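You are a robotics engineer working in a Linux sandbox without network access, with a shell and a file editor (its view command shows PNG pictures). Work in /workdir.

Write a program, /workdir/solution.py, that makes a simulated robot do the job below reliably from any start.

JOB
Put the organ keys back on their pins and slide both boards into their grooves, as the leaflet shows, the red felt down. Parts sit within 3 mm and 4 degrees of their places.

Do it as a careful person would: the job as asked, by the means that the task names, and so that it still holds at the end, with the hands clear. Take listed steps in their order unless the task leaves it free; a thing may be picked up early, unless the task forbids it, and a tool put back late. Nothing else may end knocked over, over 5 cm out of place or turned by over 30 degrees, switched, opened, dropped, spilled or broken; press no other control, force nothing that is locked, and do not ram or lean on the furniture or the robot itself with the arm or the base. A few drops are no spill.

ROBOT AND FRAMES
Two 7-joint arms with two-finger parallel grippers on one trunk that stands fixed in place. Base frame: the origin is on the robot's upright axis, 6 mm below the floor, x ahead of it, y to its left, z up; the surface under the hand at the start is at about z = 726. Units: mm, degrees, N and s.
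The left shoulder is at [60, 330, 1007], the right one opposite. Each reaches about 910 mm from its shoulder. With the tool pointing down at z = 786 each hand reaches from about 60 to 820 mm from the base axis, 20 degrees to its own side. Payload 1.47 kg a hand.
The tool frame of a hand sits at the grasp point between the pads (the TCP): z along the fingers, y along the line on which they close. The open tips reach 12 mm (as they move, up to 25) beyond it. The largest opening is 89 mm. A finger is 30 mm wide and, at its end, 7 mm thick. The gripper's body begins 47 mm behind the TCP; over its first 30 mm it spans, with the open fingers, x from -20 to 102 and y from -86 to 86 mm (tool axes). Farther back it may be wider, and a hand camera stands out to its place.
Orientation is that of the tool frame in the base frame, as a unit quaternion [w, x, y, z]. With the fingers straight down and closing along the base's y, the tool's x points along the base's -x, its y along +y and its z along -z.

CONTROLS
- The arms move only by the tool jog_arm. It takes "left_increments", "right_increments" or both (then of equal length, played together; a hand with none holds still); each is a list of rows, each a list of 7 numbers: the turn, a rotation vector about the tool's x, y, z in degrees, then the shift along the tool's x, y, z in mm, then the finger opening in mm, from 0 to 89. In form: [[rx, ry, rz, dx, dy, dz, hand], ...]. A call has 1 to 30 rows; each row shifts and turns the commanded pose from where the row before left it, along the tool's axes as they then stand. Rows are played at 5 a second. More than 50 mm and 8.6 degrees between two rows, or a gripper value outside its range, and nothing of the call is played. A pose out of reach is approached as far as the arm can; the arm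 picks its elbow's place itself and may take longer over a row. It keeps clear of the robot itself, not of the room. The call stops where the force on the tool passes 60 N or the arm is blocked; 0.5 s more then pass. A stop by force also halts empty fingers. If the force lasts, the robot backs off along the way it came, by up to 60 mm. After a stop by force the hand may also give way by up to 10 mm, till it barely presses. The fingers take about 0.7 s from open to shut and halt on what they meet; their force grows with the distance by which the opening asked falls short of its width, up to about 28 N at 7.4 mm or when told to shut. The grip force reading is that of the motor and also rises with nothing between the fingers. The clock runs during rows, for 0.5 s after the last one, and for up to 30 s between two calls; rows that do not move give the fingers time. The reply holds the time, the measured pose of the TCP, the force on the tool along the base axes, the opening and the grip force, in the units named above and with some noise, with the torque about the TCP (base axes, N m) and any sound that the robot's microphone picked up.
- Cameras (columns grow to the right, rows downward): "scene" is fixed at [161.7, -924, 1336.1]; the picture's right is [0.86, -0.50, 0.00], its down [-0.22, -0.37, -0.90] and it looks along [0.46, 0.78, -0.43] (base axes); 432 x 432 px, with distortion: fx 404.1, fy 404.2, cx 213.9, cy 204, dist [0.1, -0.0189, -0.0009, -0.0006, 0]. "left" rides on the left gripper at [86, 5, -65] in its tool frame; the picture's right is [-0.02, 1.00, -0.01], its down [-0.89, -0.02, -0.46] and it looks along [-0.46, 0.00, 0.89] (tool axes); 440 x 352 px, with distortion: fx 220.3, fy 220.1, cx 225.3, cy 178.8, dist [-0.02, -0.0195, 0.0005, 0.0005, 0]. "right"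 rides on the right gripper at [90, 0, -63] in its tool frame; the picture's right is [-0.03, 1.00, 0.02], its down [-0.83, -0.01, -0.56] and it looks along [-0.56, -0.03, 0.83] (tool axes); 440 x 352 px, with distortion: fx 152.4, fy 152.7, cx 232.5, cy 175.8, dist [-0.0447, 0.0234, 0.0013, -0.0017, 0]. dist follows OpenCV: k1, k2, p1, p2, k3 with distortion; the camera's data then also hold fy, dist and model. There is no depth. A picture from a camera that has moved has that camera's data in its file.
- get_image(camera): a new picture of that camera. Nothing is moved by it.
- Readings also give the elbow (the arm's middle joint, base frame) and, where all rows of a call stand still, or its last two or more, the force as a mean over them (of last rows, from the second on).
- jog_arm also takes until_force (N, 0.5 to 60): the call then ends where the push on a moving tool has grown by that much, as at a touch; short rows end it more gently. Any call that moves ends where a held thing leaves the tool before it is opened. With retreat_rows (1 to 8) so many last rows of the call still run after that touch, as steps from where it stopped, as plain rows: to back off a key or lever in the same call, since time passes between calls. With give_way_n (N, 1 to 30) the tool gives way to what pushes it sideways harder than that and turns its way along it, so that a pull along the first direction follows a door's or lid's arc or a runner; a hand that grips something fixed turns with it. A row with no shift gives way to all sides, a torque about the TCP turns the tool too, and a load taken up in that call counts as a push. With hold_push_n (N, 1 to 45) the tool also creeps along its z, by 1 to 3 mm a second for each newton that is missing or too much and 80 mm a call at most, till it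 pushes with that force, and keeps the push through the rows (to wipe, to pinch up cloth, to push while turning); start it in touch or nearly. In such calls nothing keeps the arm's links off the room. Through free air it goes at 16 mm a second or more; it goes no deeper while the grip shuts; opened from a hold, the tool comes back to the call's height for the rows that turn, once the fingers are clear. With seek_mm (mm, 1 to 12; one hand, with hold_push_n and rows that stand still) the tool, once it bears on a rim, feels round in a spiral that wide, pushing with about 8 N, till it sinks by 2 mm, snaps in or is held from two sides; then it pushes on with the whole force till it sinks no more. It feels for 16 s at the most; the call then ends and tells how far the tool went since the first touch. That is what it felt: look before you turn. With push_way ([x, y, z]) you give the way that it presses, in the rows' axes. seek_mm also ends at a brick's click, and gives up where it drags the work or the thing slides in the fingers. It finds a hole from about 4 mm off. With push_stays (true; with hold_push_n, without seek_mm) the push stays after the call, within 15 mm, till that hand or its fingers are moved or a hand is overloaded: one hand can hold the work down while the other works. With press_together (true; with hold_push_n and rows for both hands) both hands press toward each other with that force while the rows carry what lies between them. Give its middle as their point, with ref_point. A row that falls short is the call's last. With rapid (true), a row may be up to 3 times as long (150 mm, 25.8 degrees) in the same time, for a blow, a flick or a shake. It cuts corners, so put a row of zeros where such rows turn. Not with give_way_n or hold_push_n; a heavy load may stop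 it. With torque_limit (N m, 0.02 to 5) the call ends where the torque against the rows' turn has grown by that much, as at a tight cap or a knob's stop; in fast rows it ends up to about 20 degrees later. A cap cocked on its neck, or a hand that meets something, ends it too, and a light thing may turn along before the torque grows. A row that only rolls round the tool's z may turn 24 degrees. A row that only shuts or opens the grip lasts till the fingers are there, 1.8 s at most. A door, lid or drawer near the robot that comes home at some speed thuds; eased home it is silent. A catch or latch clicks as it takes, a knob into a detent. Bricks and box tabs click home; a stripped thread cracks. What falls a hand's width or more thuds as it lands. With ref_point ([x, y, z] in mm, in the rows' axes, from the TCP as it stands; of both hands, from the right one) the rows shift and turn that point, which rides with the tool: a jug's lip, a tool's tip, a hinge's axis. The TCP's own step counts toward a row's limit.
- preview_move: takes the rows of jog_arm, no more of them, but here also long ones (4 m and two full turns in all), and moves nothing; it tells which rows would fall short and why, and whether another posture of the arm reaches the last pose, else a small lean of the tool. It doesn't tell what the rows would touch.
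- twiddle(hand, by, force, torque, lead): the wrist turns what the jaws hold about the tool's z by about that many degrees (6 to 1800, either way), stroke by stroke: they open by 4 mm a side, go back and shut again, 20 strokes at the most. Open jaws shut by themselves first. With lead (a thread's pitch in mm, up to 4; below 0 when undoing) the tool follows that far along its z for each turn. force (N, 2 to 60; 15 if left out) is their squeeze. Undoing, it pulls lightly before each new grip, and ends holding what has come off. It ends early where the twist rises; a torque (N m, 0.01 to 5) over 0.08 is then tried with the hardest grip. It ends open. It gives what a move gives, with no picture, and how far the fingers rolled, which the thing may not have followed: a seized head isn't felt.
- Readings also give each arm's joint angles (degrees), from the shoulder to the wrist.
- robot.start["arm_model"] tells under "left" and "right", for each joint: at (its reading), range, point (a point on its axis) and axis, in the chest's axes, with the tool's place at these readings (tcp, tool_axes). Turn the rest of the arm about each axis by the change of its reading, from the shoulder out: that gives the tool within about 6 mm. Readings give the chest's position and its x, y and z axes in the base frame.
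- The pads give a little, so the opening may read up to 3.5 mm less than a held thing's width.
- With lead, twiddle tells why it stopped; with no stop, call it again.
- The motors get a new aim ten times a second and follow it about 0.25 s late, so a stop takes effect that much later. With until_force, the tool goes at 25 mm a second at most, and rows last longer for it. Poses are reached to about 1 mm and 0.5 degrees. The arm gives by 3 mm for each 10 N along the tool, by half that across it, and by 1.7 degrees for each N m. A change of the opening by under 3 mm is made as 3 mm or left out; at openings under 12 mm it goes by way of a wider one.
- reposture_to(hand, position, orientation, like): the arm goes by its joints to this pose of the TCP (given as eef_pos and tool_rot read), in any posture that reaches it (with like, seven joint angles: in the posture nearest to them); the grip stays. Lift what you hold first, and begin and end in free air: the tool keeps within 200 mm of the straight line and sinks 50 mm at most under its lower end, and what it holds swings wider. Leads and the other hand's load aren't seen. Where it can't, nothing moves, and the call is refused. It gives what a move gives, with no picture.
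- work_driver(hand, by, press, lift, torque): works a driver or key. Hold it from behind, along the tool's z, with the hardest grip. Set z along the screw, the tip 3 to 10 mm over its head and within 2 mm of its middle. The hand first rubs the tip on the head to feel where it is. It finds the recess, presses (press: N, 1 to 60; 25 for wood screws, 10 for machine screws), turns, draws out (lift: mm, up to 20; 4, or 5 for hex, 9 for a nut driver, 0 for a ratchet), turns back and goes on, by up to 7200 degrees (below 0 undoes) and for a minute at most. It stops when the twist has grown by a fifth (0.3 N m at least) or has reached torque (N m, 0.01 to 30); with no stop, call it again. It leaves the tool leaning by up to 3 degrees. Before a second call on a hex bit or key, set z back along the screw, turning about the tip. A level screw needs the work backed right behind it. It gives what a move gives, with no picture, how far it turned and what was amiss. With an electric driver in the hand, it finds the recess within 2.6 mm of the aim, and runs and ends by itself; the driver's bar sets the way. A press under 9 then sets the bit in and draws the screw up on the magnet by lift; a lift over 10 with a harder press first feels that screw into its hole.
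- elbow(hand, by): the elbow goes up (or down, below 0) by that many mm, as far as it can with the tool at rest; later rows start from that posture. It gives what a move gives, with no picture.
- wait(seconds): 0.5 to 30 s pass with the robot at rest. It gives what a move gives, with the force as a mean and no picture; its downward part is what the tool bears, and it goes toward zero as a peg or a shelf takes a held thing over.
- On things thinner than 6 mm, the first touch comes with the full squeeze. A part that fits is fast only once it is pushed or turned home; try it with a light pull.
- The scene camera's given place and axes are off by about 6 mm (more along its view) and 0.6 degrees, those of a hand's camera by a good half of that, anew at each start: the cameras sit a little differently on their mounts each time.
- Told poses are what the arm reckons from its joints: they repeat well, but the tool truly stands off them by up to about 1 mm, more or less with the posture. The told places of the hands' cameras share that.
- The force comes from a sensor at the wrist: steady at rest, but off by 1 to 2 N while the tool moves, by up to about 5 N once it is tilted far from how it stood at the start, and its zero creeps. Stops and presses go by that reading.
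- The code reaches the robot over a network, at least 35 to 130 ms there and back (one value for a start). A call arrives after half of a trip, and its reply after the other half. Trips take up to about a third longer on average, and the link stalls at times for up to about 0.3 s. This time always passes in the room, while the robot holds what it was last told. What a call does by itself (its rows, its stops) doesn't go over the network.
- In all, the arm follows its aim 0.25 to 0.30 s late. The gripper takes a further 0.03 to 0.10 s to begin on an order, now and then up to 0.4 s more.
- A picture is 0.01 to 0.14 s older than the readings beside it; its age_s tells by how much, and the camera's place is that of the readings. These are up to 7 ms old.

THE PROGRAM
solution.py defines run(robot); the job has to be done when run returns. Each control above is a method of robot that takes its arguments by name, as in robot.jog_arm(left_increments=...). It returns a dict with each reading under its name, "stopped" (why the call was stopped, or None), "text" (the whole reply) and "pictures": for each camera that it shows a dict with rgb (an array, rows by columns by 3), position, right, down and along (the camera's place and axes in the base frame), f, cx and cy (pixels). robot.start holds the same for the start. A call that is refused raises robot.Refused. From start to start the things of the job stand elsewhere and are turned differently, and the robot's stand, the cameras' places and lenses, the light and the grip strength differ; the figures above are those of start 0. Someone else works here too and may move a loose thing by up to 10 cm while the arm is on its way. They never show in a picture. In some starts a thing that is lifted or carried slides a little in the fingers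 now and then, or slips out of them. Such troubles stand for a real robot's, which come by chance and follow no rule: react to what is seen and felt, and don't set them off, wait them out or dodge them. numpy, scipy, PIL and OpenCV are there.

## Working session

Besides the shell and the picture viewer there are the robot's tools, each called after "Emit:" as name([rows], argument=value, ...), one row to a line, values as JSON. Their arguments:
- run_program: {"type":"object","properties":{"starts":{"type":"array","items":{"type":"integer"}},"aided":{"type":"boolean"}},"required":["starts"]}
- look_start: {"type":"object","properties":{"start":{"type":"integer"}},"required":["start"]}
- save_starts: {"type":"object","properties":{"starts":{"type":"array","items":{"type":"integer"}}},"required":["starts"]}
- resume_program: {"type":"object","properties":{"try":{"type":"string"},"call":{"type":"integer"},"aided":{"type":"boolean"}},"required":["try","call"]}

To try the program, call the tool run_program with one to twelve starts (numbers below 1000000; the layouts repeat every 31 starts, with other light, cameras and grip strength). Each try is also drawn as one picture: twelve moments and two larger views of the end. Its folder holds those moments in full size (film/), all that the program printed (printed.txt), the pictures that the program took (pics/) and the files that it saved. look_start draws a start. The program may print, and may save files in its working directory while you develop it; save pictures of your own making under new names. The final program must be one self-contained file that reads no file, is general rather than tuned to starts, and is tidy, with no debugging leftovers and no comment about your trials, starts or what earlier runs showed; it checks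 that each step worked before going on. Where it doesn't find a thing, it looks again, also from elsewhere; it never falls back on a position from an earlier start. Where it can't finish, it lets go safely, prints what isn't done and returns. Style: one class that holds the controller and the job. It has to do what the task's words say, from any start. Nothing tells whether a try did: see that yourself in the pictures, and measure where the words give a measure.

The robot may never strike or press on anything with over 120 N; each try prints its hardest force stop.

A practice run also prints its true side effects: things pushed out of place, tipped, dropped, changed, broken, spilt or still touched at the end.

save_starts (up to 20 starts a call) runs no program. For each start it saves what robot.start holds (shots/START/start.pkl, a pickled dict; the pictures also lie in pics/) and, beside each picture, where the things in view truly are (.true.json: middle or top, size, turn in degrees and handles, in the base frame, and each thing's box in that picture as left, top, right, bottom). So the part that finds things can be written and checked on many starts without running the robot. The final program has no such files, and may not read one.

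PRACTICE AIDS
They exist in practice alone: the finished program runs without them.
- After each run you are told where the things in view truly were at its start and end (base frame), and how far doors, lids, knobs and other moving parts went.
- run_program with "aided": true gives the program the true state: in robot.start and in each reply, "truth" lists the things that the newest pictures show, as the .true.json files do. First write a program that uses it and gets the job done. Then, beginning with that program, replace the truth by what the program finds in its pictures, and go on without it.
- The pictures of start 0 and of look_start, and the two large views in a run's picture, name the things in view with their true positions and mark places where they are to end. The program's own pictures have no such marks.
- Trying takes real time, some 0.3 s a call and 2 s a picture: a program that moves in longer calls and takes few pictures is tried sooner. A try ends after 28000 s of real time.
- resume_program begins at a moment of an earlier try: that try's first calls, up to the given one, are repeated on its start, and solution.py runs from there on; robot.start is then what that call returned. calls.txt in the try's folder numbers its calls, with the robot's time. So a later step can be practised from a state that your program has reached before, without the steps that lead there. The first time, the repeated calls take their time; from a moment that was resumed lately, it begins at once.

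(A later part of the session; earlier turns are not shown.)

```bash
cd /workdir; R=$(ls -d runs/* | tail -1); grep -v -E "^(left_|right_|chest|clock|move [lr])" $R/printed.txt | cut -c1-200
```

```text
start [-0.5  -1.6   1.3  -0.19  0.03  0.15]
ilc [-0.4   1.8  -1.    0.15 -0.23  0.1 ]
ilc [-0.7  -0.3  -0.5  -0.03  0.49  0.17]
ilc [ 0.8   0.5   0.1   0.13 -0.25 -0.38]
ilc [-0.7  -0.6  -0.2  -0.23 -0.19  0.26]
ilc [0.3  0.6  0.3  0.06 0.25 0.19]
kick [-0.6   0.8   0.6   0.32  0.1   0.01]
plain [ 0.8  -0.2   0.5   0.22  0.1  -0.13]
plain [ 0.    0.   -0.9  -0.38 -0.07 -0.12]
plain [ 0.   -0.2   0.5   0.06 -0.22 -0.03]
plain [ 0.   -0.1   0.3   0.23  0.22 -0.13]
plain [ 0.    0.3  -0.9  -0.04  0.13  0.05]
kick [ 0.3   0.3  -0.9  -0.04  0.13  0.05]
dither [-0.1   0.5  -0.9  -0.06 -0.1   0.06]
dither [ 0.    0.   -0.1  -0.39  0.05 -0.01]
dither [ 0.3  -0.4   0.4   0.33 -0.02 -0.1 ]
dither [-0.2  -0.4  -0.3  -0.03  0.24  0.05]
dither [-0.1   0.1   0.1  -0.   -0.46  0.19]
ilc2 [ 0.3   0.   -0.1   0.18  0.11  0.1 ]
ilc2 [-0.5  -0.1  -0.1   0.01 -0.33  0.19]
ilc2 [-0.1   0.2   0.1  -0.26  0.26  0.01]
ilc2 [ 0.2   0.4   0.    0.16 -0.36 -0.02]
ilc2 [ 0.5  -0.1  -0.1   0.15  0.34 -0.27]
down [ 0.5  -0.1  -0.3   0.13  0.34 -0.15]
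down [ 0.5   0.3  -0.2   0.13  0.34 -0.15]
down [ 0.7  -0.1   0.    0.13  0.34 -0.15]
down [ 0.4   0.1  -0.3   0.13  0.34 -0.15]
start [-0.5  -0.6  -0.1   0.   -0.03  0.26]
ilc [ 1.    0.    0.2  -0.08 -0.08  0.09]
ilc [-0.4   0.2  -0.3  -0.08 -0.02 -0.39]
ilc [-0.4   0.2   0.5  -0.08 -0.08  0.09]
ilc [ 0.4   0.3  -0.4  -0.08 -0.08  0.09]
ilc [ 0.3  -0.4  -0.4   0.12  0.24  0.04]
kick [-0.3   0.    0.4   0.2   0.34 -0.18]
plain [-0.4  -0.1  -0.8  -0.   -0.12 -0.24]
plain [ 0.4   0.9   0.5  -0.08 -0.1   0.25]
plain [ 0.5  -0.6   0.3  -0.08 -0.1   0.25]
plain [-0.4  -0.3  -0.6  -0.   -0.12 -0.24]
plain [-0.1   0.6   0.4   0.2   0.34 -0.18]
kick [ 0.    0.4  -0.4   0.02  0.13  0.28]
dither [ 0.2   0.3  -0.2   0.05  0.49  0.  ]
dither [-0.1  -0.2   0.1  -0.18 -0.31  0.05]
dither [ 0.3  -0.4  -0.9   0.48 -0.22  0.16]
dither [ 0.4  -0.6   0.4  -0.27  0.57 -0.32]
dither [ 0.6   0.6   0.   -0.28 -0.42  0.29]
ilc2 [-0.1  -0.1   0.    0.29 -0.4   0.38]
ilc2 [-0.4   0.3   0.2  -0.14  0.21 -0.2 ]
ilc2 [ 0.4  -0.5   0.    0.07 -0.26  0.14]
ilc2 [ 0.1   0.3  -0.1   0.02  0.05 -0.31]
ilc2 [ 0.    0.   -0.1  -0.24 -0.09  0.25]
down [-0.1   0.1  -0.5  -0.16 -0.01  0.26]
down [ 0.    0.3  -0.1  -0.16 -0.01  0.26]
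down [ 0.    0.2  -0.2  -0.16 -0.01  0.26]
down [-0.9   0.7  -0.4  -0.16 -0.01  0.26]
touch 0 [400.1, -150.2, 750.0] [0.0, 0.1, 0.0] stopped in row 28 (right hand): the force on the tool changed by as much as was asked; the commanded pose now lies on the row's line, as far along as the
[400.2, -150.2, 750.0] [-0.1, -0.1, 0.2] [0.0, 0.0, 0.01]
[400.2, -150.2, 750.0] [-1.1, -0.6, 2.9] [-0.01, 0.02, 0.02]
[400.2, -150.2, 750.0] [-2.3, -1.2, 6.2] [-0.02, 0.02, 0.01]
touch 0 [400.1, -150.0, 750.0] [0.1, -0.1, -0.1] stopped in row 10 (right hand): the force on the tool changed by as much as was asked; the commanded pose now lies on the row's line, as far along as t
[400.2, -150.0, 750.1] [0.0, -0.3, -0.2] [0.04, -0.01, 0.0]
[400.3, -150.0, 750.0] [-0.7, -0.7, 2.4] [0.02, 0.0, 0.0]
[400.3, -150.0, 750.0] [-2.2, -1.4, 6.0] [0.0, 0.01, -0.01]
touch 14 [400.5, -150.0, 751.2] [0.0, 0.0, -0.1] stopped in row 9 (right hand): the force on the tool changed by as much as was asked; the commanded pose now lies on the row's line, as far along as th
[400.6, -150.0, 751.2] [0.0, -0.1, 0.0] [0.01, 0.0, 0.02]
[400.5, -149.7, 751.1] [1.2, -1.1, 2.4] [0.0, 0.01, 0.01]
[400.5, -149.6, 751.1] [-0.4, -0.2, 5.6] [0.05, 0.07, -0.02]
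touch 30 [399.7, -149.6, 750.6] [0.0, -0.2, 0.0] stopped in row 10 (right hand): the force on the tool changed by as much as was asked; the commanded pose now lies on the row's line, as far along as t
[399.8, -149.5, 750.6] [-0.1, -0.1, -0.1] [0.02, -0.04, 0.01]
[399.8, -149.5, 750.6] [-1.1, -0.7, 2.9] [0.04, 0.0, 0.03]
[399.8, -149.3, 750.5] [-2.0, -1.1, 5.7] [0.06, 0.05, 0.03]
touch 25 0 [400.2, -151.0, 754.9] [0.0, -0.1, 0.0] stopped in row 12 (right hand): the force on the tool changed by as much as was asked; the commanded pose now lies on the row's line, as far along as
[400.2, -151.0, 754.8] [-0.6, -0.3, 2.8] [0.0, 0.05, 0.0]
[400.3, -151.0, 754.8] [-1.5, -0.6, 5.7] [-0.01, 0.08, 0.0]
touch -25 0 [399.8, -149.6, 754.8] [0.1, 0.0, -0.2] stopped in row 12 (right hand): the force on the tool changed by as much as was asked; the commanded pose now lies on the row's line, as far along a
[399.9, -149.6, 754.8] [-0.6, -0.7, 2.3] [-0.03, 0.03, 0.01]
[399.9, -149.6, 754.8] [-1.6, -1.5, 5.5] [-0.01, 0.05, 0.01]
touch 0 30 [399.3, -148.9, 753.7] [0.2, -0.6, 0.6] stopped in row 14 (right hand): the force on the tool changed by as much as was asked; the commanded pose now lies on the row's line, as far along as
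[399.3, -149.0, 753.6] [-0.7, -0.8, 3.0] [0.01, 0.04, 0.0]
[399.2, -149.8, 752.9] [-1.2, -1.9, 4.4] [0.0, 0.07, 0.02]
touch 0 50 [399.1, -151.4, 752.7] [0.1, -0.6, 0.8] stopped in row 15 (right hand): the force on the tool changed by as much as was asked; the commanded pose now lies on the row's line, as far along as
[399.1, -151.5, 752.5] [-0.4, -0.8, 3.1] [0.01, 0.04, 0.0]
[399.0, -152.2, 751.8] [-0.9, -2.0, 4.6] [-0.03, 0.04, 0.02]
6
right joints allow a turn about the tool's z of: [240.0, -110.0]
                                                                                                                                                                                                        
```

```bash
cd /workdir
cat > solution.py <<'EOF'
import numpy as np, pickle
from scipy.spatial.transform import Rotation
inv = np.linalg.inv
SIDE = {"left": 1, "right": -1}
DOWN = np.diag([1.0, -1.0, -1.0, 1.0])
def shift(x=0.0, y=0.0, z=0.0):
    m = np.eye(4); m[:3, 3] = x, y, z; return m
def turn(heading=0.0, roll=0.0, pitch=0.0):
    m = np.eye(4); m[:3, :3] = Rotation.from_euler("ZXY", (heading, roll, -pitch), degrees=True).as_matrix(); return m
def angles(m):
    return Rotation.from_matrix(m[:3, :3]).as_euler("ZXY", degrees=True) * (1, 1, -1)
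class J:
    def __init__(s, robot):
        s.robot = robot; s.reading = robot.start; s.aim = {h: s.tool(h) for h in SIDE}; s.opening = {h: 89 for h in SIDE}; s.views=[]
        s.mount = {}
        for h in SIDE:
            p = robot.start['pictures'][h]; c = shift(*p['position']); c[:3,:3] = np.array([p['right'],p['down'],p['along']]).T
            s.mount[h] = inv(s.tool(h)) @ c
    def tool(s, h):
        m = shift(*s.reading[h + "_eef_pos"]); m[:3, :3] = Rotation.from_quat(np.roll(s.reading[h + "_tool_rot"], -1)).as_matrix(); return m
    def spare(s, h, T):
        d = T[:3,3] - 247*T[:3,2] - [60, 330*SIDE[h], 1007]; a = d @ T[:3,2]; b = np.linalg.norm(d - a*T[:3,2])
        return 648 - np.hypot(a, b-76)
    def move(s, h, *way, opening=None, step=45, **kw):
        if opening is not None: s.opening[h] = opening
        rows = []; now = s.aim[h]
        for goal in way:
            a = np.r_[now[:3,3], angles(now@DOWN)]; b = np.r_[goal[:3,3], angles(goal@DOWN)]
            n = int(max(1, np.ceil(np.linalg.norm((b-a)[:3])/step), np.ceil(np.abs((b-a)[3:]).sum()/8.4)))
            for t in np.linspace(a, b, n+1)[1:]:
                nx = shift(*t[:3]) @ turn(*t[3:]) @ DOWN; d = inv(now) @ nx; now = nx
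                rows.append(np.r_[Rotation.from_matrix(d[:3,:3]).as_rotvec(degrees=True), d[:3,3], s.opening[h]].tolist())
        if not kw: rows += [[0]*6+[s.opening[h]]]*2
        for i in range(0, len(rows), 30):
            s.reading = s.robot.jog_arm(**{h+'_increments': rows[i:i+30]}, **kw)
            if s.reading['stopped']: break
        e = np.linalg.norm(s.tool(h)[:3,3]-now[:3,3])
        s.aim[h] = s.tool(h) if s.reading['stopped'] or e > 3 else now
        print(h, np.round(b), round(e,1), round(s.spare(h,now)), np.round(s.reading[h+'_joint angles']), s.reading['stopped'])
    def look(s, h, pos, heading, tilt, name):
        T = shift(*pos) @ turn(heading, 0, tilt) @ DOWN @ turn(90) @ inv(s.mount[h])
        while s.spare(h, T) < 8:
            d = T[:2,3] - [60, 330*SIDE[h]]; T[:2,3] -= 3*d/np.linalg.norm(d)
        s.move(h, T)
        p = dict(s.robot.get_image(camera=h)['pictures'][h]); p.update(hand=h, name=name, tool=s.tool(h), opening=s.reading[h+'_grip_width']); s.views.append(p)
def run(robot):
    np.set_printoptions(suppress=True,linewidth=200)
    s = J(robot); truth = robot.start['truth']
    for h, sg in SIDE.items():
        T = shift(450, sg*400, 1000) @ turn(0,0,10) @ DOWN
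        s.reading = robot.reposture_to(hand=h, position=T[:3,3].tolist(), orientation=np.roll(Rotation.from_matrix(T[:3,:3]).as_quat(),1).tolist(), like=[-10,-20,0,135,0,55,0])
        s.aim[h] = s.tool(h); print(s.reading['stopped'], s.reading[h+'_joint angles'])
    touch = {}
    for h, sg in SIDE.items():
        s.look(h, (580, sg*80, 1100), 0, 0, 'over')
        fr = [t for t in s.robot.get_image(camera='scene')['truth']+truth if t['name']=='key frame'][0] if not [t for t in truth if t['name']=='key frame'] else [t for t in truth if t['name']=='key frame'][0]
        z = fr['foot_top_z'][0]; yaw = fr['yaw']+90; F = shift(*fr['centre'][:2], z) @ turn(yaw)
        at = lambda *p: (F @ shift(*p))[:3,3]
        s.look(h, at(-30,-sg*40,270), yaw+sg*60, -15, 'frame')
        s.look(h, at(0,sg*50,260), yaw-sg*85, -5, 'frame')
        s.look(h, at(20,0,190), yaw, -5, 'frame')
        s.look(h, at(-110,0,230), yaw, -10, 'frame')
        b = at(-230,0,0)
        s.move(h, shift(*b) @ shift(z=50) @ DOWN, opening=14)
        s.move(h, shift(*b) @ shift(z=10) @ DOWN, step=1.5, until_force=2.5)
        touch[h] = s.tool(h)
        s.move(h, shift(*b) @ shift(z=200) @ DOWN, opening=89)
        for x, y, hh in ((-60,210,270),(90,210,250),(90,400,250),(-60,400,270)):
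            s.look(h, (fr['centre'][0]+x, fr['centre'][1]+sg*y, z+hh), 0, -5, 'tray')
        s.move(h, shift(450, sg*450, 1000) @ turn(0,0,10) @ DOWN)
    pickle.dump(dict(views=s.views, touch=touch, start=robot.start), open('data.pkl','wb'))
    print('\n'*1500)
EOF
```

```text
(no output)
```

Emit:
run_program(starts=[1,2,3,4,5,6,7,8,11,12,17,19], aided=true)

```text
start 1: the program ran to its end; ended at 73 s after 46 calls; force stops 0; side effects: none; picture: runs/008_start1/film.png
truly, at the start (base frame, mm): key frame middle [663.0, -70.0, 755.0], turned -93.0 degrees; white organ key middle [760.0, 317.0, 735.0], turned 80.0 degrees; black organ key middle [699.0, -249.0, 740.0], turned 82.0 degrees; white organ key middle [731.0, 220.0, 735.0], turned 78.0 degrees; black organ key middle [805.0, -373.0, 740.0], turned -10.0 degrees; white organ key middle [653.0, -461.0, 735.0], turned 77.0 degrees; white organ key middle [722.0, 135.0, 735.0], turned 79.0 degrees; black organ key middle [668.0, -333.0, 740.0], turned 87.0 degrees; white organ key middle [783.0, 360.0, 735.0], turned 77.0 degrees; black organ key middle [670.0, -376.0, 740.0], turned 75.0 degrees; white organ key middle [733.0, 169.0, 735.0], turned 80.0 degrees; black organ key middle [697.0, -283.0, 740.0], turned 89.0 degrees; white organ key middle [742.0, 280.0, 735.0], turned -99.0 degrees; white organ key middle [649.0, -505.0, 735.0], turned -103.0 degrees; low front board middle [678.0, -412.0, 737.0], turned 163.0 degrees; felted stop board middle [904.0, 215.0, 744.0], turned -114.0 degrees
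truly, at the end (base frame, mm): key frame middle [663.0, -70.0, 755.0], turned -93.0 degrees; white organ key middle [760.0, 317.0, 735.0], turned 80.0 degrees; black organ key middle [699.0, -249.0, 740.0], turned 82.0 degrees; white organ key middle [731.0, 220.0, 735.0], turned 78.0 degrees; black organ key middle [805.0, -373.0, 740.0], turned -10.0 degrees; white organ key middle [653.0, -461.0, 735.0], turned 77.0 degrees; white organ key middle [722.0, 135.0, 735.0], turned 79.0 degrees; black organ key middle [668.0, -333.0, 740.0], turned 87.0 degrees; white organ key middle [783.0, 360.0, 735.0], turned 77.0 degrees; black organ key middle [670.0, -376.0, 740.0], turned 75.0 degrees; white organ key middle [733.0, 169.0, 735.0], turned 80.0 degrees; black organ key middle [697.0, -283.0, 740.0], turned 89.0 degrees; white organ key middle [742.0, 280.0, 735.0], turned -99.0 degrees; white organ key middle [649.0, -505.0, 735.0], turned -103.0 degrees; low front board middle [678.0, -412.0, 737.0], turned 163.0 degrees; felted stop board middle [904.0, 215.0, 744.0], turned -114.0 degrees
.  16.  68.] None
right [495. -65. 853.   0.   2.  23.] 1.2 293 [ 12.   8.  20. 135. -41.  20.  68.] None
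right [433. -58. 770.  -0.   0.  -0.] 0.4 262 [  8.  20.  27. 130. -18.  32.  49.] None
right [433. -58. 730.  -0.   0.  -0.] 15.8 261 [ 10.  24.  25. 130. -21.  29.  51.] stopped in row 18 (right hand): the force on the tool changed by as much as was asked; the commanded pose now lies on the row's line, as far along as the tool got
right [433. -58. 920.  -0.   0.  -0.] 0.4 230 [  4.   2.  33. 123.  -1.  55.  37.] None
right [ 553. -284.  888.    4.    2.   28.] 0.6 331 [ -8.  -1.  14. 145.   5.   8.  -2.] None
right [ 703. -284.  868.    4.    2.   28.] 1.1 186 [ -5.  26.   9. 112.  -6.  15.   5.] None
right [ 703. -474.  868.    4.    2.   28.] 0.9 165 [-34.  30.  22. 107.   2.  19. -22.] None
right [ 553. -474.  888.    4.    2.   28.] 0.8 302 [-57.   4.  41. 137.  32.  16. -49.] None
right [ 450. -450. 1000.   -0.    0.   10.] 0.4 280 [-60. -25.  36. 133.  22.  60. -35.] None

start 2: the program ran to its end; ended at 74 s after 46 calls; force stops 0; side effects: none; picture: runs/008_start2/film.png
truly, at the start (base frame, mm): key frame middle [616.0, 8.0, 760.0], turned -84.0 degrees; white organ key middle [634.0, 378.0, 740.0], turned 100.0 degrees; black organ key middle [705.0, -175.0, 745.0], turned 114.0 degrees; white organ key middle [658.0, 263.0, 740.0], turned 109.0 degrees; black organ key middle [883.0, -255.0, 745.0], turned -162.0 degrees; white organ key middle [777.0, -370.0, 740.0], turned 119.0 degrees; white organ key middle [672.0, 183.0, 740.0], turned 101.0 degrees; black organ key middle [731.0, -208.0, 745.0], turned -67.0 degrees; white organ key middle [621.0, 426.0, 740.0], turned -84.0 degrees; black organ key middle [737.0, -282.0, 745.0], turned 110.0 degrees; white organ key middle [662.0, 229.0, 740.0], turned -72.0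 degrees; black organ key middle [751.0, -347.0, 745.0], turned 119.0 degrees; white organ key middle [643.0, 329.0, 740.0], turned 100.0 degrees; white organ key middle [792.0, -405.0, 740.0], turned 114.0 degrees; low front board middle [787.0, 321.0, 742.0], turned 98.0 degrees; felted stop board middle [725.0, -244.0, 748.0], turned -153.0 degrees
truly, at the end (base frame, mm): key frame middle [616.0, 8.0, 760.0], turned -84.0 degrees; white organ key middle [634.0, 378.0, 740.0], turned 100.0 degrees; black organ key middle [705.0, -175.0, 745.0], turned 114.0 degrees; white organ key middle [658.0, 263.0, 740.0], turned 109.0 degrees; black organ key middle [883.0, -255.0, 745.0], turned -162.0 degrees; white organ key middle [777.0, -370.0, 740.0], turned 119.0 degrees; white organ key middle [672.0, 183.0, 740.0], turned 101.0 degrees; black organ key middle [731.0, -208.0, 745.0], turned -67.0 degrees; white organ key middle [621.0, 426.0, 740.0], turned -84.0 degrees; black organ key middle [737.0, -282.0, 745.0], turned 110.0 degrees; white organ key middle [662.0, 229.0, 740.0], turned -72.0 degrees; black organ key middle [751.0, -347.0, 745.0], turned 119.0 degrees; white organ key middle [643.0, 329.0, 740.0], turned 100.0 degrees; white organ key middle [792.0, -405.0, 740.0], turned 114.0 degrees; low front board middle [787.0, 321.0, 742.0], turned 98.0 degrees; felted stop board middle [725.0, -244.0, 748.0], turned -153.0 degrees
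one
right [452.  -0. 853.   1.   3.  25.] 1.5 290 [ 13.  10.  28. 133. -49.  24.  83.] None
right [387. -16. 775.  -0.   0.  -0.] 1.3 270 [  7.  20.  36. 131. -22.  34.  60.] None
right [387. -16. 735.  -0.   0.  -0.] 15.2 270 [  8.  25.  34. 131. -28.  31.  64.] stopped in row 18 (right hand): the force on the tool changed by as much as was asked; the commanded pose now lies on the row's line, as far along as the tool got
right [387. -16. 925.  -0.   0.  -0.] 0.9 236 [ -2.  -0.  46. 124.   0.  56.  44.] None
right [ 511. -193.  889.   -4.    4.   30.] 1.2 356 [-23.  -6.  39. 149. -25.   8.  46.] None
right [ 661. -193.  869.   -4.    4.   30.] 1.6 218 [-24.  27.  38. 115. -58.  21.  63.] None
right [ 661. -383.  869.   -4.    4.   30.] 2.7 232 [-52.  28.  45. 120. -47.  14.  33.] None
right [ 511. -383.  889.   -4.    4.   30.] 1.5 376 [-125.   18.  109.  151.  -45.    9.   29.] None
right [ 450. -450. 1000.   -0.    0.   10.] 2.2 280 [-131.   39.  125.  132.  -34.   66.   10.] None

start 3: the program ran to its end; ended at 74 s after 46 calls; force stops 0; side effects: none; picture: runs/008_start3/film.png
truly, at the start (base frame, mm): key frame middle [623.0, -21.0, 752.0], turned -99.0 degrees; white organ key middle [608.0, 371.0, 732.0], turned 90.0 degrees; black organ key middle [637.0, -207.0, 737.0], turned 108.0 degrees; white organ key middle [615.0, 258.0, 732.0], turned 70.0 degrees; black organ key middle [680.0, -370.0, 737.0], turned 97.0 degrees; white organ key middle [663.0, -421.0, 732.0], turned 95.0 degrees; white organ key middle [597.0, 169.0, 732.0], turned 71.0 degrees; black organ key middle [636.0, -302.0, 737.0], turned 94.0 degrees; white organ key middle [632.0, 406.0, 732.0], turned -86.0 degrees; black organ key middle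 [669.0, -337.0, 737.0], turned -82.0 degrees; white organ key middle [602.0, 223.0, 732.0], turned -108.0 degrees; black organ key middle [811.0, -300.0, 737.0], turned 5.0 degrees; white organ key middle [610.0, 327.0, 732.0], turned 96.0 degrees; white organ key middle [659.0, -476.0, 732.0], turned 93.0 degrees; low front board middle [779.0, 243.0, 734.0], turned -101.0 degrees; felted stop board middle [672.0, -238.0, 740.0], turned 8.0 degrees
truly, at the end (base frame, mm): key frame middle [623.0, -21.0, 752.0], turned -99.0 degrees; white organ key middle [608.0, 371.0, 732.0], turned 90.0 degrees; black organ key middle [637.0, -207.0, 737.0], turned 108.0 degrees; white organ key middle [615.0, 258.0, 732.0], turned 70.0 degrees; black organ key middle [680.0, -370.0, 737.0], turned 97.0 degrees; white organ key middle [663.0, -421.0, 732.0], turned 95.0 degrees; white organ key middle [597.0, 169.0, 732.0], turned 71.0 degrees; black organ key middle [636.0, -302.0, 737.0], turned 94.0 degrees; white organ key middle [632.0, 406.0, 732.0], turned -86.0 degrees; black organ key middle [669.0, -337.0, 737.0], turned -82.0 degrees; white organ key middle [602.0, 223.0, 732.0], turned -108.0 degrees; black organ key middle [811.0, -300.0, 737.0], turned 5.0 degrees; white organ key middle [610.0, 327.0, 732.0], turned 96.0 degrees; white organ key middle [659.0, -476.0, 732.0], turned 93.0 degrees; low front board middle [779.0, 243.0, 734.0], turned -101.0 degrees; felted stop board middle [672.0, -238.0, 740.0], turned 8.0 degrees
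one
right [464.   0. 852. -11.   0.  25.] 1.6 259 [ 22.  13.  22. 127. -48.  35.  93.] None
right [396.  15. 768.  -0.   0.  -0.] 1.2 242 [ 12.  26.  34. 125. -24.  35.  63.] None
right [396.  15. 728.  -0.   0.  -0.] 15.4 241 [ 14.  29.  31. 125. -27.  32.  65.] stopped in row 18 (right hand): the force on the tool changed by as much as was asked; the commanded pose now lies on the row's line, as far along as the tool got
right [396.  15. 918.  -0.   0.  -0.] 0.9 213 [  5.   7.  42. 119.  -6.  56.  50.] None
right [ 521. -235.  888.   -2.    1.   30.] 1.9 358 [-16.  -6.  26. 149. -26.   7.  38.] None
right [ 671. -235.  868.   -2.    1.   30.] 1.5 216 [-17.  24.  26. 116. -48.  17.  49.] None
right [ 671. -425.  868.   -2.    1.   30.] 2.4 217 [-47.  27.  37. 118. -35.  13.  17.] None
right [ 521. -425.  888.   -2.    1.   30.] 2.3 359 [-127.   13.  109.  150.  -24.    7.    5.] None
right [ 450. -450. 1000.   -0.    0.   10.] 2.6 280 [-141.   33.  131.  133.  -26.   62.    4.] None

start 4: the program ran to its end; ended at 76 s after 46 calls; force stops 0; side effects: none; picture: runs/008_start4/film.png
truly, at the start (base frame, mm): key frame middle [677.0, 49.0, 759.0], turned -99.0 degrees; white organ key middle [758.0, 417.0, 738.0], turned 78.0 degrees; black organ key middle [673.0, -146.0, 743.0], turned 89.0 degrees; white organ key middle [748.0, 324.0, 738.0], turned 87.0 degrees; black organ key middle [673.0, -178.0, 743.0], turned 92.0 degrees; white organ key middle [670.0, -354.0, 738.0], turned 96.0 degrees; white organ key middle [707.0, 212.0, 738.0], turned 71.0 degrees; black organ key middle [662.0, -209.0, 743.0], turned 89.0 degrees; white organ key middle [772.0, 463.0, 738.0], turned 85.0 degrees; black organ key middle [666.0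, -261.0, 743.0], turned -82.0 degrees; white organ key middle [740.0, 244.0, 738.0], turned 77.0 degrees; black organ key middle [665.0, -304.0, 743.0], turned 92.0 degrees; white organ key middle [767.0, 372.0, 738.0], turned -98.0 degrees; white organ key middle [665.0, -403.0, 738.0], turned 85.0 degrees; low front board middle [803.0, -252.0, 740.0], turned 93.0 degrees; felted stop board middle [915.0, 279.0, 746.0], turned 78.0 degrees
truly, at the end (base frame, mm): key frame middle [677.0, 49.0, 759.0], turned -99.0 degrees; white organ key middle [758.0, 417.0, 738.0], turned 78.0 degrees; black organ key middle [673.0, -146.0, 743.0], turned 89.0 degrees; white organ key middle [748.0, 324.0, 738.0], turned 87.0 degrees; black organ key middle [673.0, -178.0, 743.0], turned 92.0 degrees; white organ key middle [670.0, -354.0, 738.0], turned 96.0 degrees; white organ key middle [707.0, 212.0, 738.0], turned 71.0 degrees; black organ key middle [662.0, -209.0, 743.0], turned 89.0 degrees; white organ key middle [772.0, 463.0, 738.0], turned 85.0 degrees; black organ key middle [666.0, -261.0, 743.0], turned -82.0 degrees; white organ key middle [740.0, 244.0, 738.0], turned 77.0 degrees; black organ key middle [665.0, -304.0, 743.0], turned 92.0 degrees; white organ key middle [767.0, 372.0, 738.0], turned -98.0 degrees; white organ key middle [665.0, -403.0, 738.0], turned 85.0 degrees; low front board middle [803.0, -252.0, 740.0], turned 93.0 degrees; felted stop board middle [915.0, 279.0, 746.0], turned 78.0 degrees
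.  45.  74.] None
right [505.  77. 863.  -9.   0.  17.] 0.7 158 [ 24.  28.  26. 103. -37.  47.  80.] None
right [450.  85. 773.  -0.   0.  -0.] 0.8 154 [ 18.  39.  33. 103. -29.  47.  65.] None
right [450.  85. 733.  -0.   0.  -0.] 15.7 154 [ 19.  42.  32. 103. -30.  44.  66.] stopped in row 18 (right hand): the force on the tool changed by as much as was asked; the commanded pose now lies on the row's line, as far along as the tool got
right [450.  85. 923.  -0.   0.  -0.] 1.1 128 [ 14.  26.  39.  97. -17.  64.  58.] None
right [ 560. -160.  898.   -0.    0.   22.] 1.2 268 [ -7.   5.  27. 131. -23.  24.  39.] None
right [ 710. -160.  878.   -0.    0.   22.] 1.5 133 [ -5.  33.  24.  97. -32.  34.  38.] None
right [ 710. -350.  878.   -0.    0.   22.] 1.6 157 [-28.  30.  28. 104. -24.  28.  14.] None
right [ 560. -350.  898.   -0.    0.   22.] 1.7 300 [-43.  -1.  41. 139.   5.  19.  -6.] None
right [ 450. -450. 1000.   -0.    0.   10.] 2.0 280 [-48. -23.  26. 134.  16.  58. -30.] None

start 5: the program ran to its end; ended at 76 s after 46 calls; force stops 0; side effects: none; picture: runs/008_start5/film.png
truly, at the start (base frame, mm): key frame middle [601.0, -62.0, 751.0], turned -73.0 degrees; white organ key middle [616.0, 344.0, 728.0], turned 96.0 degrees; black organ key middle [671.0, -229.0, 734.0], turned 93.0 degrees; white organ key middle [625.0, 249.0, 728.0], turned -80.0 degrees; black organ key middle [829.0, -334.0, 734.0], turned -172.0 degrees; white organ key middle [705.0, -433.0, 728.0], turned 97.0 degrees; white organ key middle [636.0, 155.0, 728.0], turned -84.0 degrees; black organ key middle [691.0, -315.0, 734.0], turned 98.0 degrees; white organ key middle [608.0, 390.0, 728.0], turned 92.0 degrees; black organ key middle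 [703.0, -341.0, 734.0], turned 98.0 degrees; white organ key middle [630.0, 204.0, 728.0], turned 96.0 degrees; black organ key middle [762.0, 287.0, 734.0], turned 6.0 degrees; white organ key middle [619.0, 295.0, 728.0], turned 94.0 degrees; white organ key middle [707.0, -471.0, 728.0], turned 97.0 degrees; low front board middle [693.0, -265.0, 730.0], turned 8.0 degrees; felted stop board middle [707.0, -392.0, 738.0], turned -169.0 degrees
truly, at the end (base frame, mm): key frame middle [601.0, -62.0, 751.0], turned -73.0 degrees; white organ key middle [616.0, 344.0, 728.0], turned 96.0 degrees; black organ key middle [671.0, -229.0, 734.0], turned 93.0 degrees; white organ key middle [625.0, 249.0, 728.0], turned -80.0 degrees; black organ key middle [829.0, -334.0, 734.0], turned -172.0 degrees; white organ key middle [705.0, -433.0, 728.0], turned 97.0 degrees; white organ key middle [636.0, 155.0, 728.0], turned -84.0 degrees; black organ key middle [691.0, -315.0, 734.0], turned 98.0 degrees; white organ key middle [608.0, 390.0, 728.0], turned 92.0 degrees; black organ key middle [703.0, -341.0, 734.0], turned 98.0 degrees; white organ key middle [630.0, 204.0, 728.0], turned 96.0 degrees; black organ key middle [762.0, 287.0, 734.0], turned 6.0 degrees; white organ key middle [619.0, 295.0, 728.0], turned 94.0 degrees; white organ key middle [707.0, -471.0, 728.0], turned 97.0 degrees; low front board middle [693.0, -265.0, 730.0], turned 8.0 degrees; felted stop board middle [707.0, -392.0, 738.0], turned -169.0 degrees
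[ 436. -112.  852.   16.    0.   17.] 1.5 351 [ 13.  -5.  18. 150.  -9.  18.  23.] None
right [ 381. -129.  763.   -0.    0.   -0.] 0.8 345 [ 12.   8.  19. 148.  -6.  24.  36.] None
right [ 381. -129.  723.   -0.    0.   -0.] 14.9 343 [ 14.  13.  16. 148. -10.  19.  39.] stopped in row 19 (right hand): the force on the tool changed by as much as was asked; the commanded pose now lies on the row's line, as far along as the tool got
right [ 381. -129.  913.   -0.    0.   -0.] 1.3 309 [ 12. -14.  20. 140.   6.  53.  28.] None
right [ 486. -272.  887.   -1.    0.   22.] 1.0 369 [ -0. -12.   9. 152.  -7.  18.  16.] None
right [ 636. -272.  867.   -1.    0.   22.] 0.4 228 [ -2.  16.   8. 122. -14.  20.  18.] None
right [ 636. -462.  867.   -1.    0.   22.] 2.0 214 [-26.  18.  13. 120.   3.  21. -16.] None
right [ 486. -462.  887.   -1.    0.   22.] 1.6 350 [-32.  -9.  14. 148.  24.  20. -37.] None
right [ 450. -450. 1000.   -0.    0.   10.] 2.4 280 [-35. -22.  15. 134.  10.  57. -25.] None

start 6: the program ran to its end; ended at 76 s after 46 calls; force stops 0; side effects: none; picture: runs/008_start6/film.png
truly, at the start (base frame, mm): key frame middle [720.0, -7.0, 756.0], turned -93.0 degrees; white organ key middle [722.0, 363.0, 735.0], turned -94.0 degrees; black organ key middle [782.0, -300.0, 740.0], turned 178.0 degrees; white organ key middle [715.0, 280.0, 735.0], turned 82.0 degrees; black organ key middle [654.0, -224.0, 740.0], turned 78.0 degrees; white organ key middle [634.0, -395.0, 735.0], turned 88.0 degrees; white organ key middle [702.0, 165.0, 735.0], turned 79.0 degrees; black organ key middle [859.0, 282.0, 740.0], turned 173.0 degrees; white organ key middle [736.0, 400.0, 735.0], turned -99.0 degrees; black organ key middle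 [663.0, -305.0, 740.0], turned 86.0 degrees; white organ key middle [711.0, 211.0, 735.0], turned 75.0 degrees; black organ key middle [648.0, -340.0, 740.0], turned 85.0 degrees; white organ key middle [716.0, 316.0, 735.0], turned 82.0 degrees; white organ key middle [637.0, -443.0, 735.0], turned 87.0 degrees; low front board middle [670.0, -187.0, 737.0], turned -4.0 degrees; felted stop board middle [635.0, -264.0, 743.0], turned -4.0 degrees
truly, at the end (base frame, mm): key frame middle [720.0, -7.0, 756.0], turned -93.0 degrees; white organ key middle [722.0, 363.0, 735.0], turned -94.0 degrees; black organ key middle [782.0, -300.0, 740.0], turned 178.0 degrees; white organ key middle [715.0, 280.0, 735.0], turned 82.0 degrees; black organ key middle [654.0, -224.0, 740.0], turned 78.0 degrees; white organ key middle [634.0, -395.0, 735.0], turned 88.0 degrees; white organ key middle [702.0, 165.0, 735.0], turned 79.0 degrees; black organ key middle [859.0, 282.0, 740.0], turned 173.0 degrees; white organ key middle [736.0, 400.0, 735.0], turned -99.0 degrees; black organ key middle [663.0, -305.0, 740.0], turned 86.0 degrees; white organ key middle [711.0, 211.0, 735.0], turned 75.0 degrees; black organ key middle [648.0, -340.0, 740.0], turned 85.0 degrees; white organ key middle [716.0, 316.0, 735.0], turned 82.0 degrees; white organ key middle [637.0, -443.0, 735.0], turned 87.0 degrees; low front board middle [670.0, -187.0, 737.0], turned -4.0 degrees; felted stop board middle [635.0, -264.0, 743.0], turned -4.0 degrees
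.  33.  76.] None
right [554.   9. 855.  -8.   3.  23.] 1.8 196 [ 12.  25.  28. 112. -48.  35.  82.] None
right [490.   5. 770.  -0.   0.  -0.] 1.5 179 [  5.  37.  36. 109. -30.  44.  58.] None
right [490.   5. 730.  -0.   0.  -0.] 15.9 178 [  6.  39.  34. 109. -32.  41.  59.] stopped in row 17 (right hand): the force on the tool changed by as much as was asked; the commanded pose now lies on the row's line, as far along as the tool got
right [490.   5. 920.  -0.   0.  -0.] 1.1 152 [  0.  22.  43. 103. -17.  62.  50.] None
right [ 612. -210.  891.   -5.    4.   28.] 1.7 261 [-18.  12.  29. 128. -37.  16.  49.] None
right [ 762. -210.  871.   -5.    4.   28.] 1.2 118 [-10.  39.  24.  91. -39.  28.  42.] None
right [ 762. -400.  871.   -5.    4.   28.] 3.1 125 [-33.  40.  32.  94. -32.  25.  19.] None
right [ 612. -400.  891.   -5.    4.   28.] 1.1 270 [-59.  14.  49. 132. -20.  12.  12.] None
right [ 450. -450. 1000.   -0.    0.   10.] 2.1 280 [-72. -31.  46. 133.  30.  63. -41.] None

start 7: the program ran to its end; ended at 75 s after 46 calls; force stops 0; side effects: none; picture: runs/008_start7/film.png
truly, at the start (base frame, mm): key frame middle [662.0, 13.0, 756.0], turned -96.0 degrees; white organ key middle [651.0, 409.0, 736.0], turned 68.0 degrees; black organ key middle [759.0, -274.0, 741.0], turned -169.0 degrees; white organ key middle [628.0, 301.0, 736.0], turned 70.0 degrees; black organ key middle [636.0, -231.0, 741.0], turned 99.0 degrees; white organ key middle [641.0, -389.0, 736.0], turned 103.0 degrees; white organ key middle [596.0, 224.0, 736.0], turned 77.0 degrees; black organ key middle [638.0, -267.0, 741.0], turned 100.0 degrees; white organ key middle [660.0, 450.0, 736.0], turned 77.0 degrees; black organ key middle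 [635.0, -308.0, 741.0], turned -83.0 degrees; white organ key middle [605.0, 266.0, 736.0], turned -104.0 degrees; black organ key middle [655.0, -342.0, 741.0], turned 103.0 degrees; white organ key middle [633.0, 354.0, 736.0], turned -105.0 degrees; white organ key middle [658.0, -429.0, 736.0], turned 98.0 degrees; low front board middle [611.0, -202.0, 738.0], turned 11.0 degrees; felted stop board middle [770.0, 276.0, 744.0], turned 81.0 degrees
truly, at the end (base frame, mm): key frame middle [662.0, 13.0, 756.0], turned -96.0 degrees; white organ key middle [651.0, 409.0, 736.0], turned 68.0 degrees; black organ key middle [759.0, -274.0, 741.0], turned -169.0 degrees; white organ key middle [628.0, 301.0, 736.0], turned 70.0 degrees; black organ key middle [636.0, -231.0, 741.0], turned 99.0 degrees; white organ key middle [641.0, -389.0, 736.0], turned 103.0 degrees; white organ key middle [596.0, 224.0, 736.0], turned 77.0 degrees; black organ key middle [638.0, -267.0, 741.0], turned 100.0 degrees; white organ key middle [660.0, 450.0, 736.0], turned 77.0 degrees; black organ key middle [635.0, -308.0, 741.0], turned -83.0 degrees; white organ key middle [605.0, 266.0, 736.0], turned -104.0 degrees; black organ key middle [655.0, -342.0, 741.0], turned 103.0 degrees; white organ key middle [633.0, 354.0, 736.0], turned -105.0 degrees; white organ key middle [658.0, -429.0, 736.0], turned 98.0 degrees; low front board middle [611.0, -202.0, 738.0], turned 11.0 degrees; felted stop board middle [770.0, 276.0, 744.0], turned 81.0 degrees
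.  37.  78.] None
right [497.  35. 856.  -8.  -0.  21.] 1.9 201 [ 22.  21.  23. 114. -41.  40.  82.] None
right [433.  37. 771.  -0.   0.  -0.] 1.2 200 [ 13.  32.  34. 115. -26.  40.  62.] None
right [433.  37. 731.  -0.   0.  -0.] 15.0 200 [ 14.  35.  31. 115. -29.  37.  64.] stopped in row 19 (right hand): the force on the tool changed by as much as was asked; the commanded pose now lies on the row's line, as far along as the tool got
right [433.  37. 921.  -0.   0.  -0.] 1.4 172 [  8.  16.  40. 108. -12.  60.  54.] None
right [ 554. -192.  891.   -2.   -0.   26.] 1.9 297 [ -8.   2.  24. 137. -30.  19.  45.] None
right [ 704. -192.  871.   -2.   -0.   26.] 2.1 159 [ -7.  30.  22. 103. -38.  28.  43.] None
right [ 704. -382.  871.   -2.   -0.   26.] 3.1 175 [-32.  28.  28. 109. -28.  22.  17.] None
right [ 554. -382.  891.   -2.   -0.   26.] 0.6 319 [-52.  -1.  46. 142.   9.  12. -11.] None
right [ 450. -450. 1000.   -0.    0.   10.] 1.3 280 [-53. -24.  31. 134.  18.  59. -32.] None

start 8: the program ran to its end; ended at 77 s after 46 calls; force stops 0; side effects: none; picture: runs/008_start8/film.png
truly, at the start (base frame, mm): key frame middle [695.0, -79.0, 746.0], turned -91.0 degrees; white organ key middle [659.0, 300.0, 725.0], turned 85.0 degrees; black organ key middle [834.0, 239.0, 730.0], turned -174.0 degrees; white organ key middle [647.0, 193.0, 725.0], turned 83.0 degrees; black organ key middle [831.0, -356.0, 730.0], turned -172.0 degrees; white organ key middle [690.0, -485.0, 725.0], turned 89.0 degrees; white organ key middle [645.0, 92.0, 725.0], turned 85.0 degrees; black organ key middle [677.0, -299.0, 730.0], turned -83.0 degrees; white organ key middle [652.0, 357.0, 725.0], turned 92.0 degrees; black organ key middle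 [683.0, -392.0, 730.0], turned -81.0 degrees; white organ key middle [645.0, 145.0, 725.0], turned 89.0 degrees; black organ key middle [714.0, -419.0, 730.0], turned 104.0 degrees; white organ key middle [655.0, 250.0, 725.0], turned -97.0 degrees; white organ key middle [691.0, -544.0, 725.0], turned 94.0 degrees; low front board middle [655.0, -267.0, 727.0], turned -172.0 degrees; felted stop board middle [674.0, -345.0, 734.0], turned 4.0 degrees
truly, at the end (base frame, mm): key frame middle [695.0, -79.0, 746.0], turned -91.0 degrees; white organ key middle [659.0, 300.0, 725.0], turned 85.0 degrees; black organ key middle [834.0, 239.0, 730.0], turned -174.0 degrees; white organ key middle [647.0, 193.0, 725.0], turned 83.0 degrees; black organ key middle [831.0, -356.0, 730.0], turned -172.0 degrees; white organ key middle [690.0, -485.0, 725.0], turned 89.0 degrees; white organ key middle [645.0, 92.0, 725.0], turned 85.0 degrees; black organ key middle [677.0, -299.0, 730.0], turned -83.0 degrees; white organ key middle [652.0, 357.0, 725.0], turned 92.0 degrees; black organ key middle [683.0, -392.0, 730.0], turned -81.0 degrees; white organ key middle [645.0, 145.0, 725.0], turned 89.0 degrees; black organ key middle [714.0, -419.0, 730.0], turned 104.0 degrees; white organ key middle [655.0, 250.0, 725.0], turned -97.0 degrees; white organ key middle [691.0, -544.0, 725.0], turned 94.0 degrees; low front board middle [655.0, -267.0, 727.0], turned -172.0 degrees; felted stop board middle [674.0, -345.0, 734.0], turned 4.0 degrees
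.  26.  53.] None
right [522. -71. 852.  -1.   1.  17.] 0.6 250 [  8.  13.  22. 127. -27.  28.  53.] None
right [465. -75. 760.  -0.   0.  -0.] 0.9 245 [  4.  25.  27. 126. -20.  33.  47.] None
right [465. -75. 720.  -0.   0.  -0.] 14.4 243 [  6.  28.  25. 126. -23.  30.  48.] stopped in row 19 (right hand): the force on the tool changed by as much as was asked; the commanded pose now lies on the row's line, as far along as the tool got
right [465. -75. 910.  -0.   0.  -0.] 1.6 218 [ -0.   6.  34. 121.  -4.  54.  35.] None
right [ 580. -284.  887.    1.    1.   22.] 1.0 280 [-14.   5.  19. 134.  -6.  19.  10.] None
right [ 730. -284.  867.    1.    1.   22.] 1.7 136 [-10.  32.  16.  99. -16.  29.  14.] None
right [ 730. -474.  867.    1.    1.   22.] 2.4 118 [-30.  36.  20.  94.  -8.  31. -10.] None
right [ 580. -474.  887.    1.    1.   22.] 1.7 257 [-46.   9.  29. 130.   9.  22. -26.] None
right [ 450. -450. 1000.   -0.    0.   10.] 1.6 280 [-49. -23.  27. 134.  17.  58. -31.] None

start 11: the program ran to its end; ended at 77 s after 46 calls; force stops 0; side effects: none; picture: runs/008_start11/film.png
truly, at the start (base frame, mm): key frame middle [640.0, 43.0, 756.0], turned -101.0 degrees; white organ key middle [769.0, 395.0, 734.0], turned 72.0 degrees; black organ key middle [661.0, -132.0, 740.0], turned 95.0 degrees; white organ key middle [736.0, 289.0, 734.0], turned 70.0 degrees; black organ key middle [676.0, -189.0, 740.0], turned -84.0 degrees; white organ key middle [671.0, -340.0, 734.0], turned -85.0 degrees; white organ key middle [700.0, 198.0, 734.0], turned 70.0 degrees; black organ key middle [813.0, -254.0, 740.0], turned -175.0 degrees; white organ key middle [776.0, 434.0, 734.0], turned 71.0 degrees; black organ key middle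 [679.0, -254.0, 740.0], turned 97.0 degrees; white organ key middle [715.0, 257.0, 734.0], turned 71.0 degrees; black organ key middle [876.0, 255.0, 740.0], turned 156.0 degrees; white organ key middle [756.0, 344.0, 734.0], turned 67.0 degrees; white organ key middle [676.0, -387.0, 734.0], turned -84.0 degrees; low front board middle [684.0, -218.0, 736.0], turned 5.0 degrees; felted stop board middle [680.0, -296.0, 743.0], turned 6.0 degrees
truly, at the end (base frame, mm): key frame middle [640.0, 43.0, 756.0], turned -101.0 degrees; white organ key middle [769.0, 395.0, 734.0], turned 72.0 degrees; black organ key middle [661.0, -132.0, 740.0], turned 95.0 degrees; white organ key middle [736.0, 289.0, 734.0], turned 70.0 degrees; black organ key middle [676.0, -189.0, 740.0], turned -84.0 degrees; white organ key middle [671.0, -340.0, 734.0], turned -85.0 degrees; white organ key middle [700.0, 198.0, 734.0], turned 70.0 degrees; black organ key middle [813.0, -254.0, 740.0], turned -175.0 degrees; white organ key middle [776.0, 434.0, 734.0], turned 71.0 degrees; black organ key middle [679.0, -254.0, 740.0], turned 97.0 degrees; white organ key middle [715.0, 257.0, 734.0], turned 71.0 degrees; black organ key middle [876.0, 255.0, 740.0], turned 156.0 degrees; white organ key middle [756.0, 344.0, 734.0], turned 67.0 degrees; white organ key middle [676.0, -387.0, 734.0], turned -84.0 degrees; low front board middle [684.0, -218.0, 736.0], turned 5.0 degrees; felted stop board middle [680.0, -296.0, 743.0], turned 6.0 degrees
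.  46.  88.] None
right [476.  77. 855. -16.  -0.  20.] 1.0 172 [ 26.  26.  26. 107. -41.  49.  92.] None
right [414.  87. 769.  -0.   0.  -0.] 1.1 177 [ 17.  37.  36. 109. -31.  44.  70.] None
right [414.  87. 729.  -0.   0.  -0.] 15.9 176 [ 18.  40.  34. 109. -32.  42.  71.] stopped in row 18 (right hand): the force on the tool changed by as much as was asked; the commanded pose now lies on the row's line, as far along as the tool got
right [414.  87. 919.  -0.   0.  -0.] 1.1 151 [ 12.  22.  43. 103. -17.  62.  61.] None
right [ 531. -165.  891.   -5.   -0.   25.] 1.8 304 [ -8.   1.  28. 138. -30.  21.  51.] None
right [ 681. -165.  871.   -5.   -0.   25.] 2.7 170 [ -7.  29.  26. 106. -42.  30.  51.] None
right [ 681. -355.  871.   -5.   -0.   25.] 2.8 197 [-32.  26.  30. 114. -33.  22.  26.] None
right [ 531. -355.  891.   -5.   -0.   25.] 2.3 341 [-45.  -7.  44. 147.  14.  14.  -8.] None
right [ 450. -450. 1000.   -0.    0.   10.] 2.4 280 [-47. -23.  25. 134.  16.  58. -30.] None

start 12: the program ran to its end; ended at 73 s after 46 calls; force stops 0; side effects: none; picture: runs/008_start12/film.png
truly, at the start (base frame, mm): key frame middle [628.0, 50.0, 750.0], turned -89.0 degrees; white organ key middle [534.0, 309.0, 727.0], turned 180.0 degrees; black organ key middle [601.0, 486.0, 733.0], turned 89.0 degrees; white organ key middle [651.0, 323.0, 727.0], turned 7.0 degrees; black organ key middle [532.0, -289.0, 733.0], turned 177.0 degrees; white organ key middle [714.0, -296.0, 727.0], turned -174.0 degrees; white organ key middle [776.0, 321.0, 727.0], turned -176.0 degrees; black organ key middle [636.0, -130.0, 733.0], turned -101.0 degrees; white organ key middle [498.0, 316.0, 727.0], turned -179.0 degrees; black organ key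 middle [617.0, -285.0, 733.0], turned 171.0 degrees; white organ key middle [711.0, 321.0, 727.0], turned -179.0 degrees; black organ key middle [661.0, -260.0, 733.0], turned 180.0 degrees; white organ key middle [586.0, 320.0, 727.0], turned -6.0 degrees; white organ key middle [759.0, -296.0, 727.0], turned -180.0 degrees; low front board middle [481.0, -270.0, 729.0], turned 90.0 degrees; felted stop board middle [568.0, -290.0, 736.0], turned 83.0 degrees
truly, at the end (base frame, mm): key frame middle [628.0, 50.0, 750.0], turned -89.0 degrees; white organ key middle [534.0, 309.0, 727.0], turned 180.0 degrees; black organ key middle [601.0, 486.0, 733.0], turned 89.0 degrees; white organ key middle [651.0, 323.0, 727.0], turned 7.0 degrees; black organ key middle [532.0, -289.0, 733.0], turned 177.0 degrees; white organ key middle [714.0, -296.0, 727.0], turned -174.0 degrees; white organ key middle [776.0, 321.0, 727.0], turned -176.0 degrees; black organ key middle [636.0, -130.0, 733.0], turned -101.0 degrees; white organ key middle [498.0, 316.0, 727.0], turned -179.0 degrees; black organ key middle [617.0, -285.0, 733.0], turned 171.0 degrees; white organ key middle [711.0, 321.0, 727.0], turned -179.0 degrees; black organ key middle [661.0, -260.0, 733.0], turned 180.0 degrees; white organ key middle [586.0, 320.0, 727.0], turned -6.0 degrees; white organ key middle [759.0, -296.0, 727.0], turned -180.0 degrees; low front board middle [481.0, -270.0, 729.0], turned 90.0 degrees; felted stop board middle [568.0, -290.0, 736.0], turned 83.0 degrees
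.  33.  72.] None
right [458.  49. 851.   2.   1.  19.] 1.2 226 [ 20.  18.  28. 120. -38.  35.  74.] None
right [398.  46. 761.  -0.   0.  -0.] 0.9 218 [ 16.  30.  33. 120. -27.  37.  67.] None
right [398.  46. 721.  -0.   0.  -0.] 14.8 217 [ 18.  34.  30. 119. -30.  34.  69.] stopped in row 19 (right hand): the force on the tool changed by as much as was asked; the commanded pose now lies on the row's line, as far along as the tool got
right [398.  46. 911.  -0.   0.  -0.] 0.6 193 [ 10.  13.  41. 114. -10.  57.  56.] None
right [ 516. -158.  886.    1.    0.   24.] 1.0 315 [ -6.  -1.  27. 141. -22.  19.  41.] None
right [ 666. -158.  866.    1.    0.   24.] 1.6 181 [ -6.  27.  24. 109. -35.  27.  42.] None
right [ 666. -348.  866.    1.    0.   24.] 1.9 207 [-32.  23.  30. 117. -24.  21.  14.] None
right [ 516. -348.  886.    1.    0.   24.] 1.2 351 [-43.  -9.  43. 148.  24.  16. -22.] None
right [ 450. -450. 1000.   -0.    0.   10.] 1.2 280 [-50. -23.  28. 134.  17.  58. -31.] None

start 17: the program ran to its end; ended at 77 s after 46 calls; force stops 0; side effects: none; picture: runs/008_start17/film.png
truly, at the start (base frame, mm): key frame middle [655.0, -140.0, 761.0], turned -103.0 degrees; white organ key middle [730.0, 236.0, 737.0], turned 78.0 degrees; black organ key middle [657.0, -331.0, 743.0], turned 91.0 degrees; white organ key middle [709.0, 140.0, 737.0], turned 75.0 degrees; black organ key middle [639.0, -368.0, 743.0], turned -95.0 degrees; white organ key middle [608.0, -522.0, 737.0], turned 84.0 degrees; white organ key middle [689.0, 45.0, 737.0], turned 78.0 degrees; black organ key middle [766.0, -463.0, 743.0], turned -6.0 degrees; white organ key middle [740.0, 283.0, 737.0], turned 78.0 degrees; black organ key middle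 [649.0, -435.0, 743.0], turned 82.0 degrees; white organ key middle [698.0, 80.0, 737.0], turned 80.0 degrees; black organ key middle [617.0, -473.0, 743.0], turned 78.0 degrees; white organ key middle [719.0, 188.0, 737.0], turned 78.0 degrees; white organ key middle [612.0, -571.0, 737.0], turned 77.0 degrees; low front board middle [641.0, -400.0, 739.0], turned 174.0 degrees; felted stop board middle [871.0, 138.0, 746.0], turned 83.0 degrees
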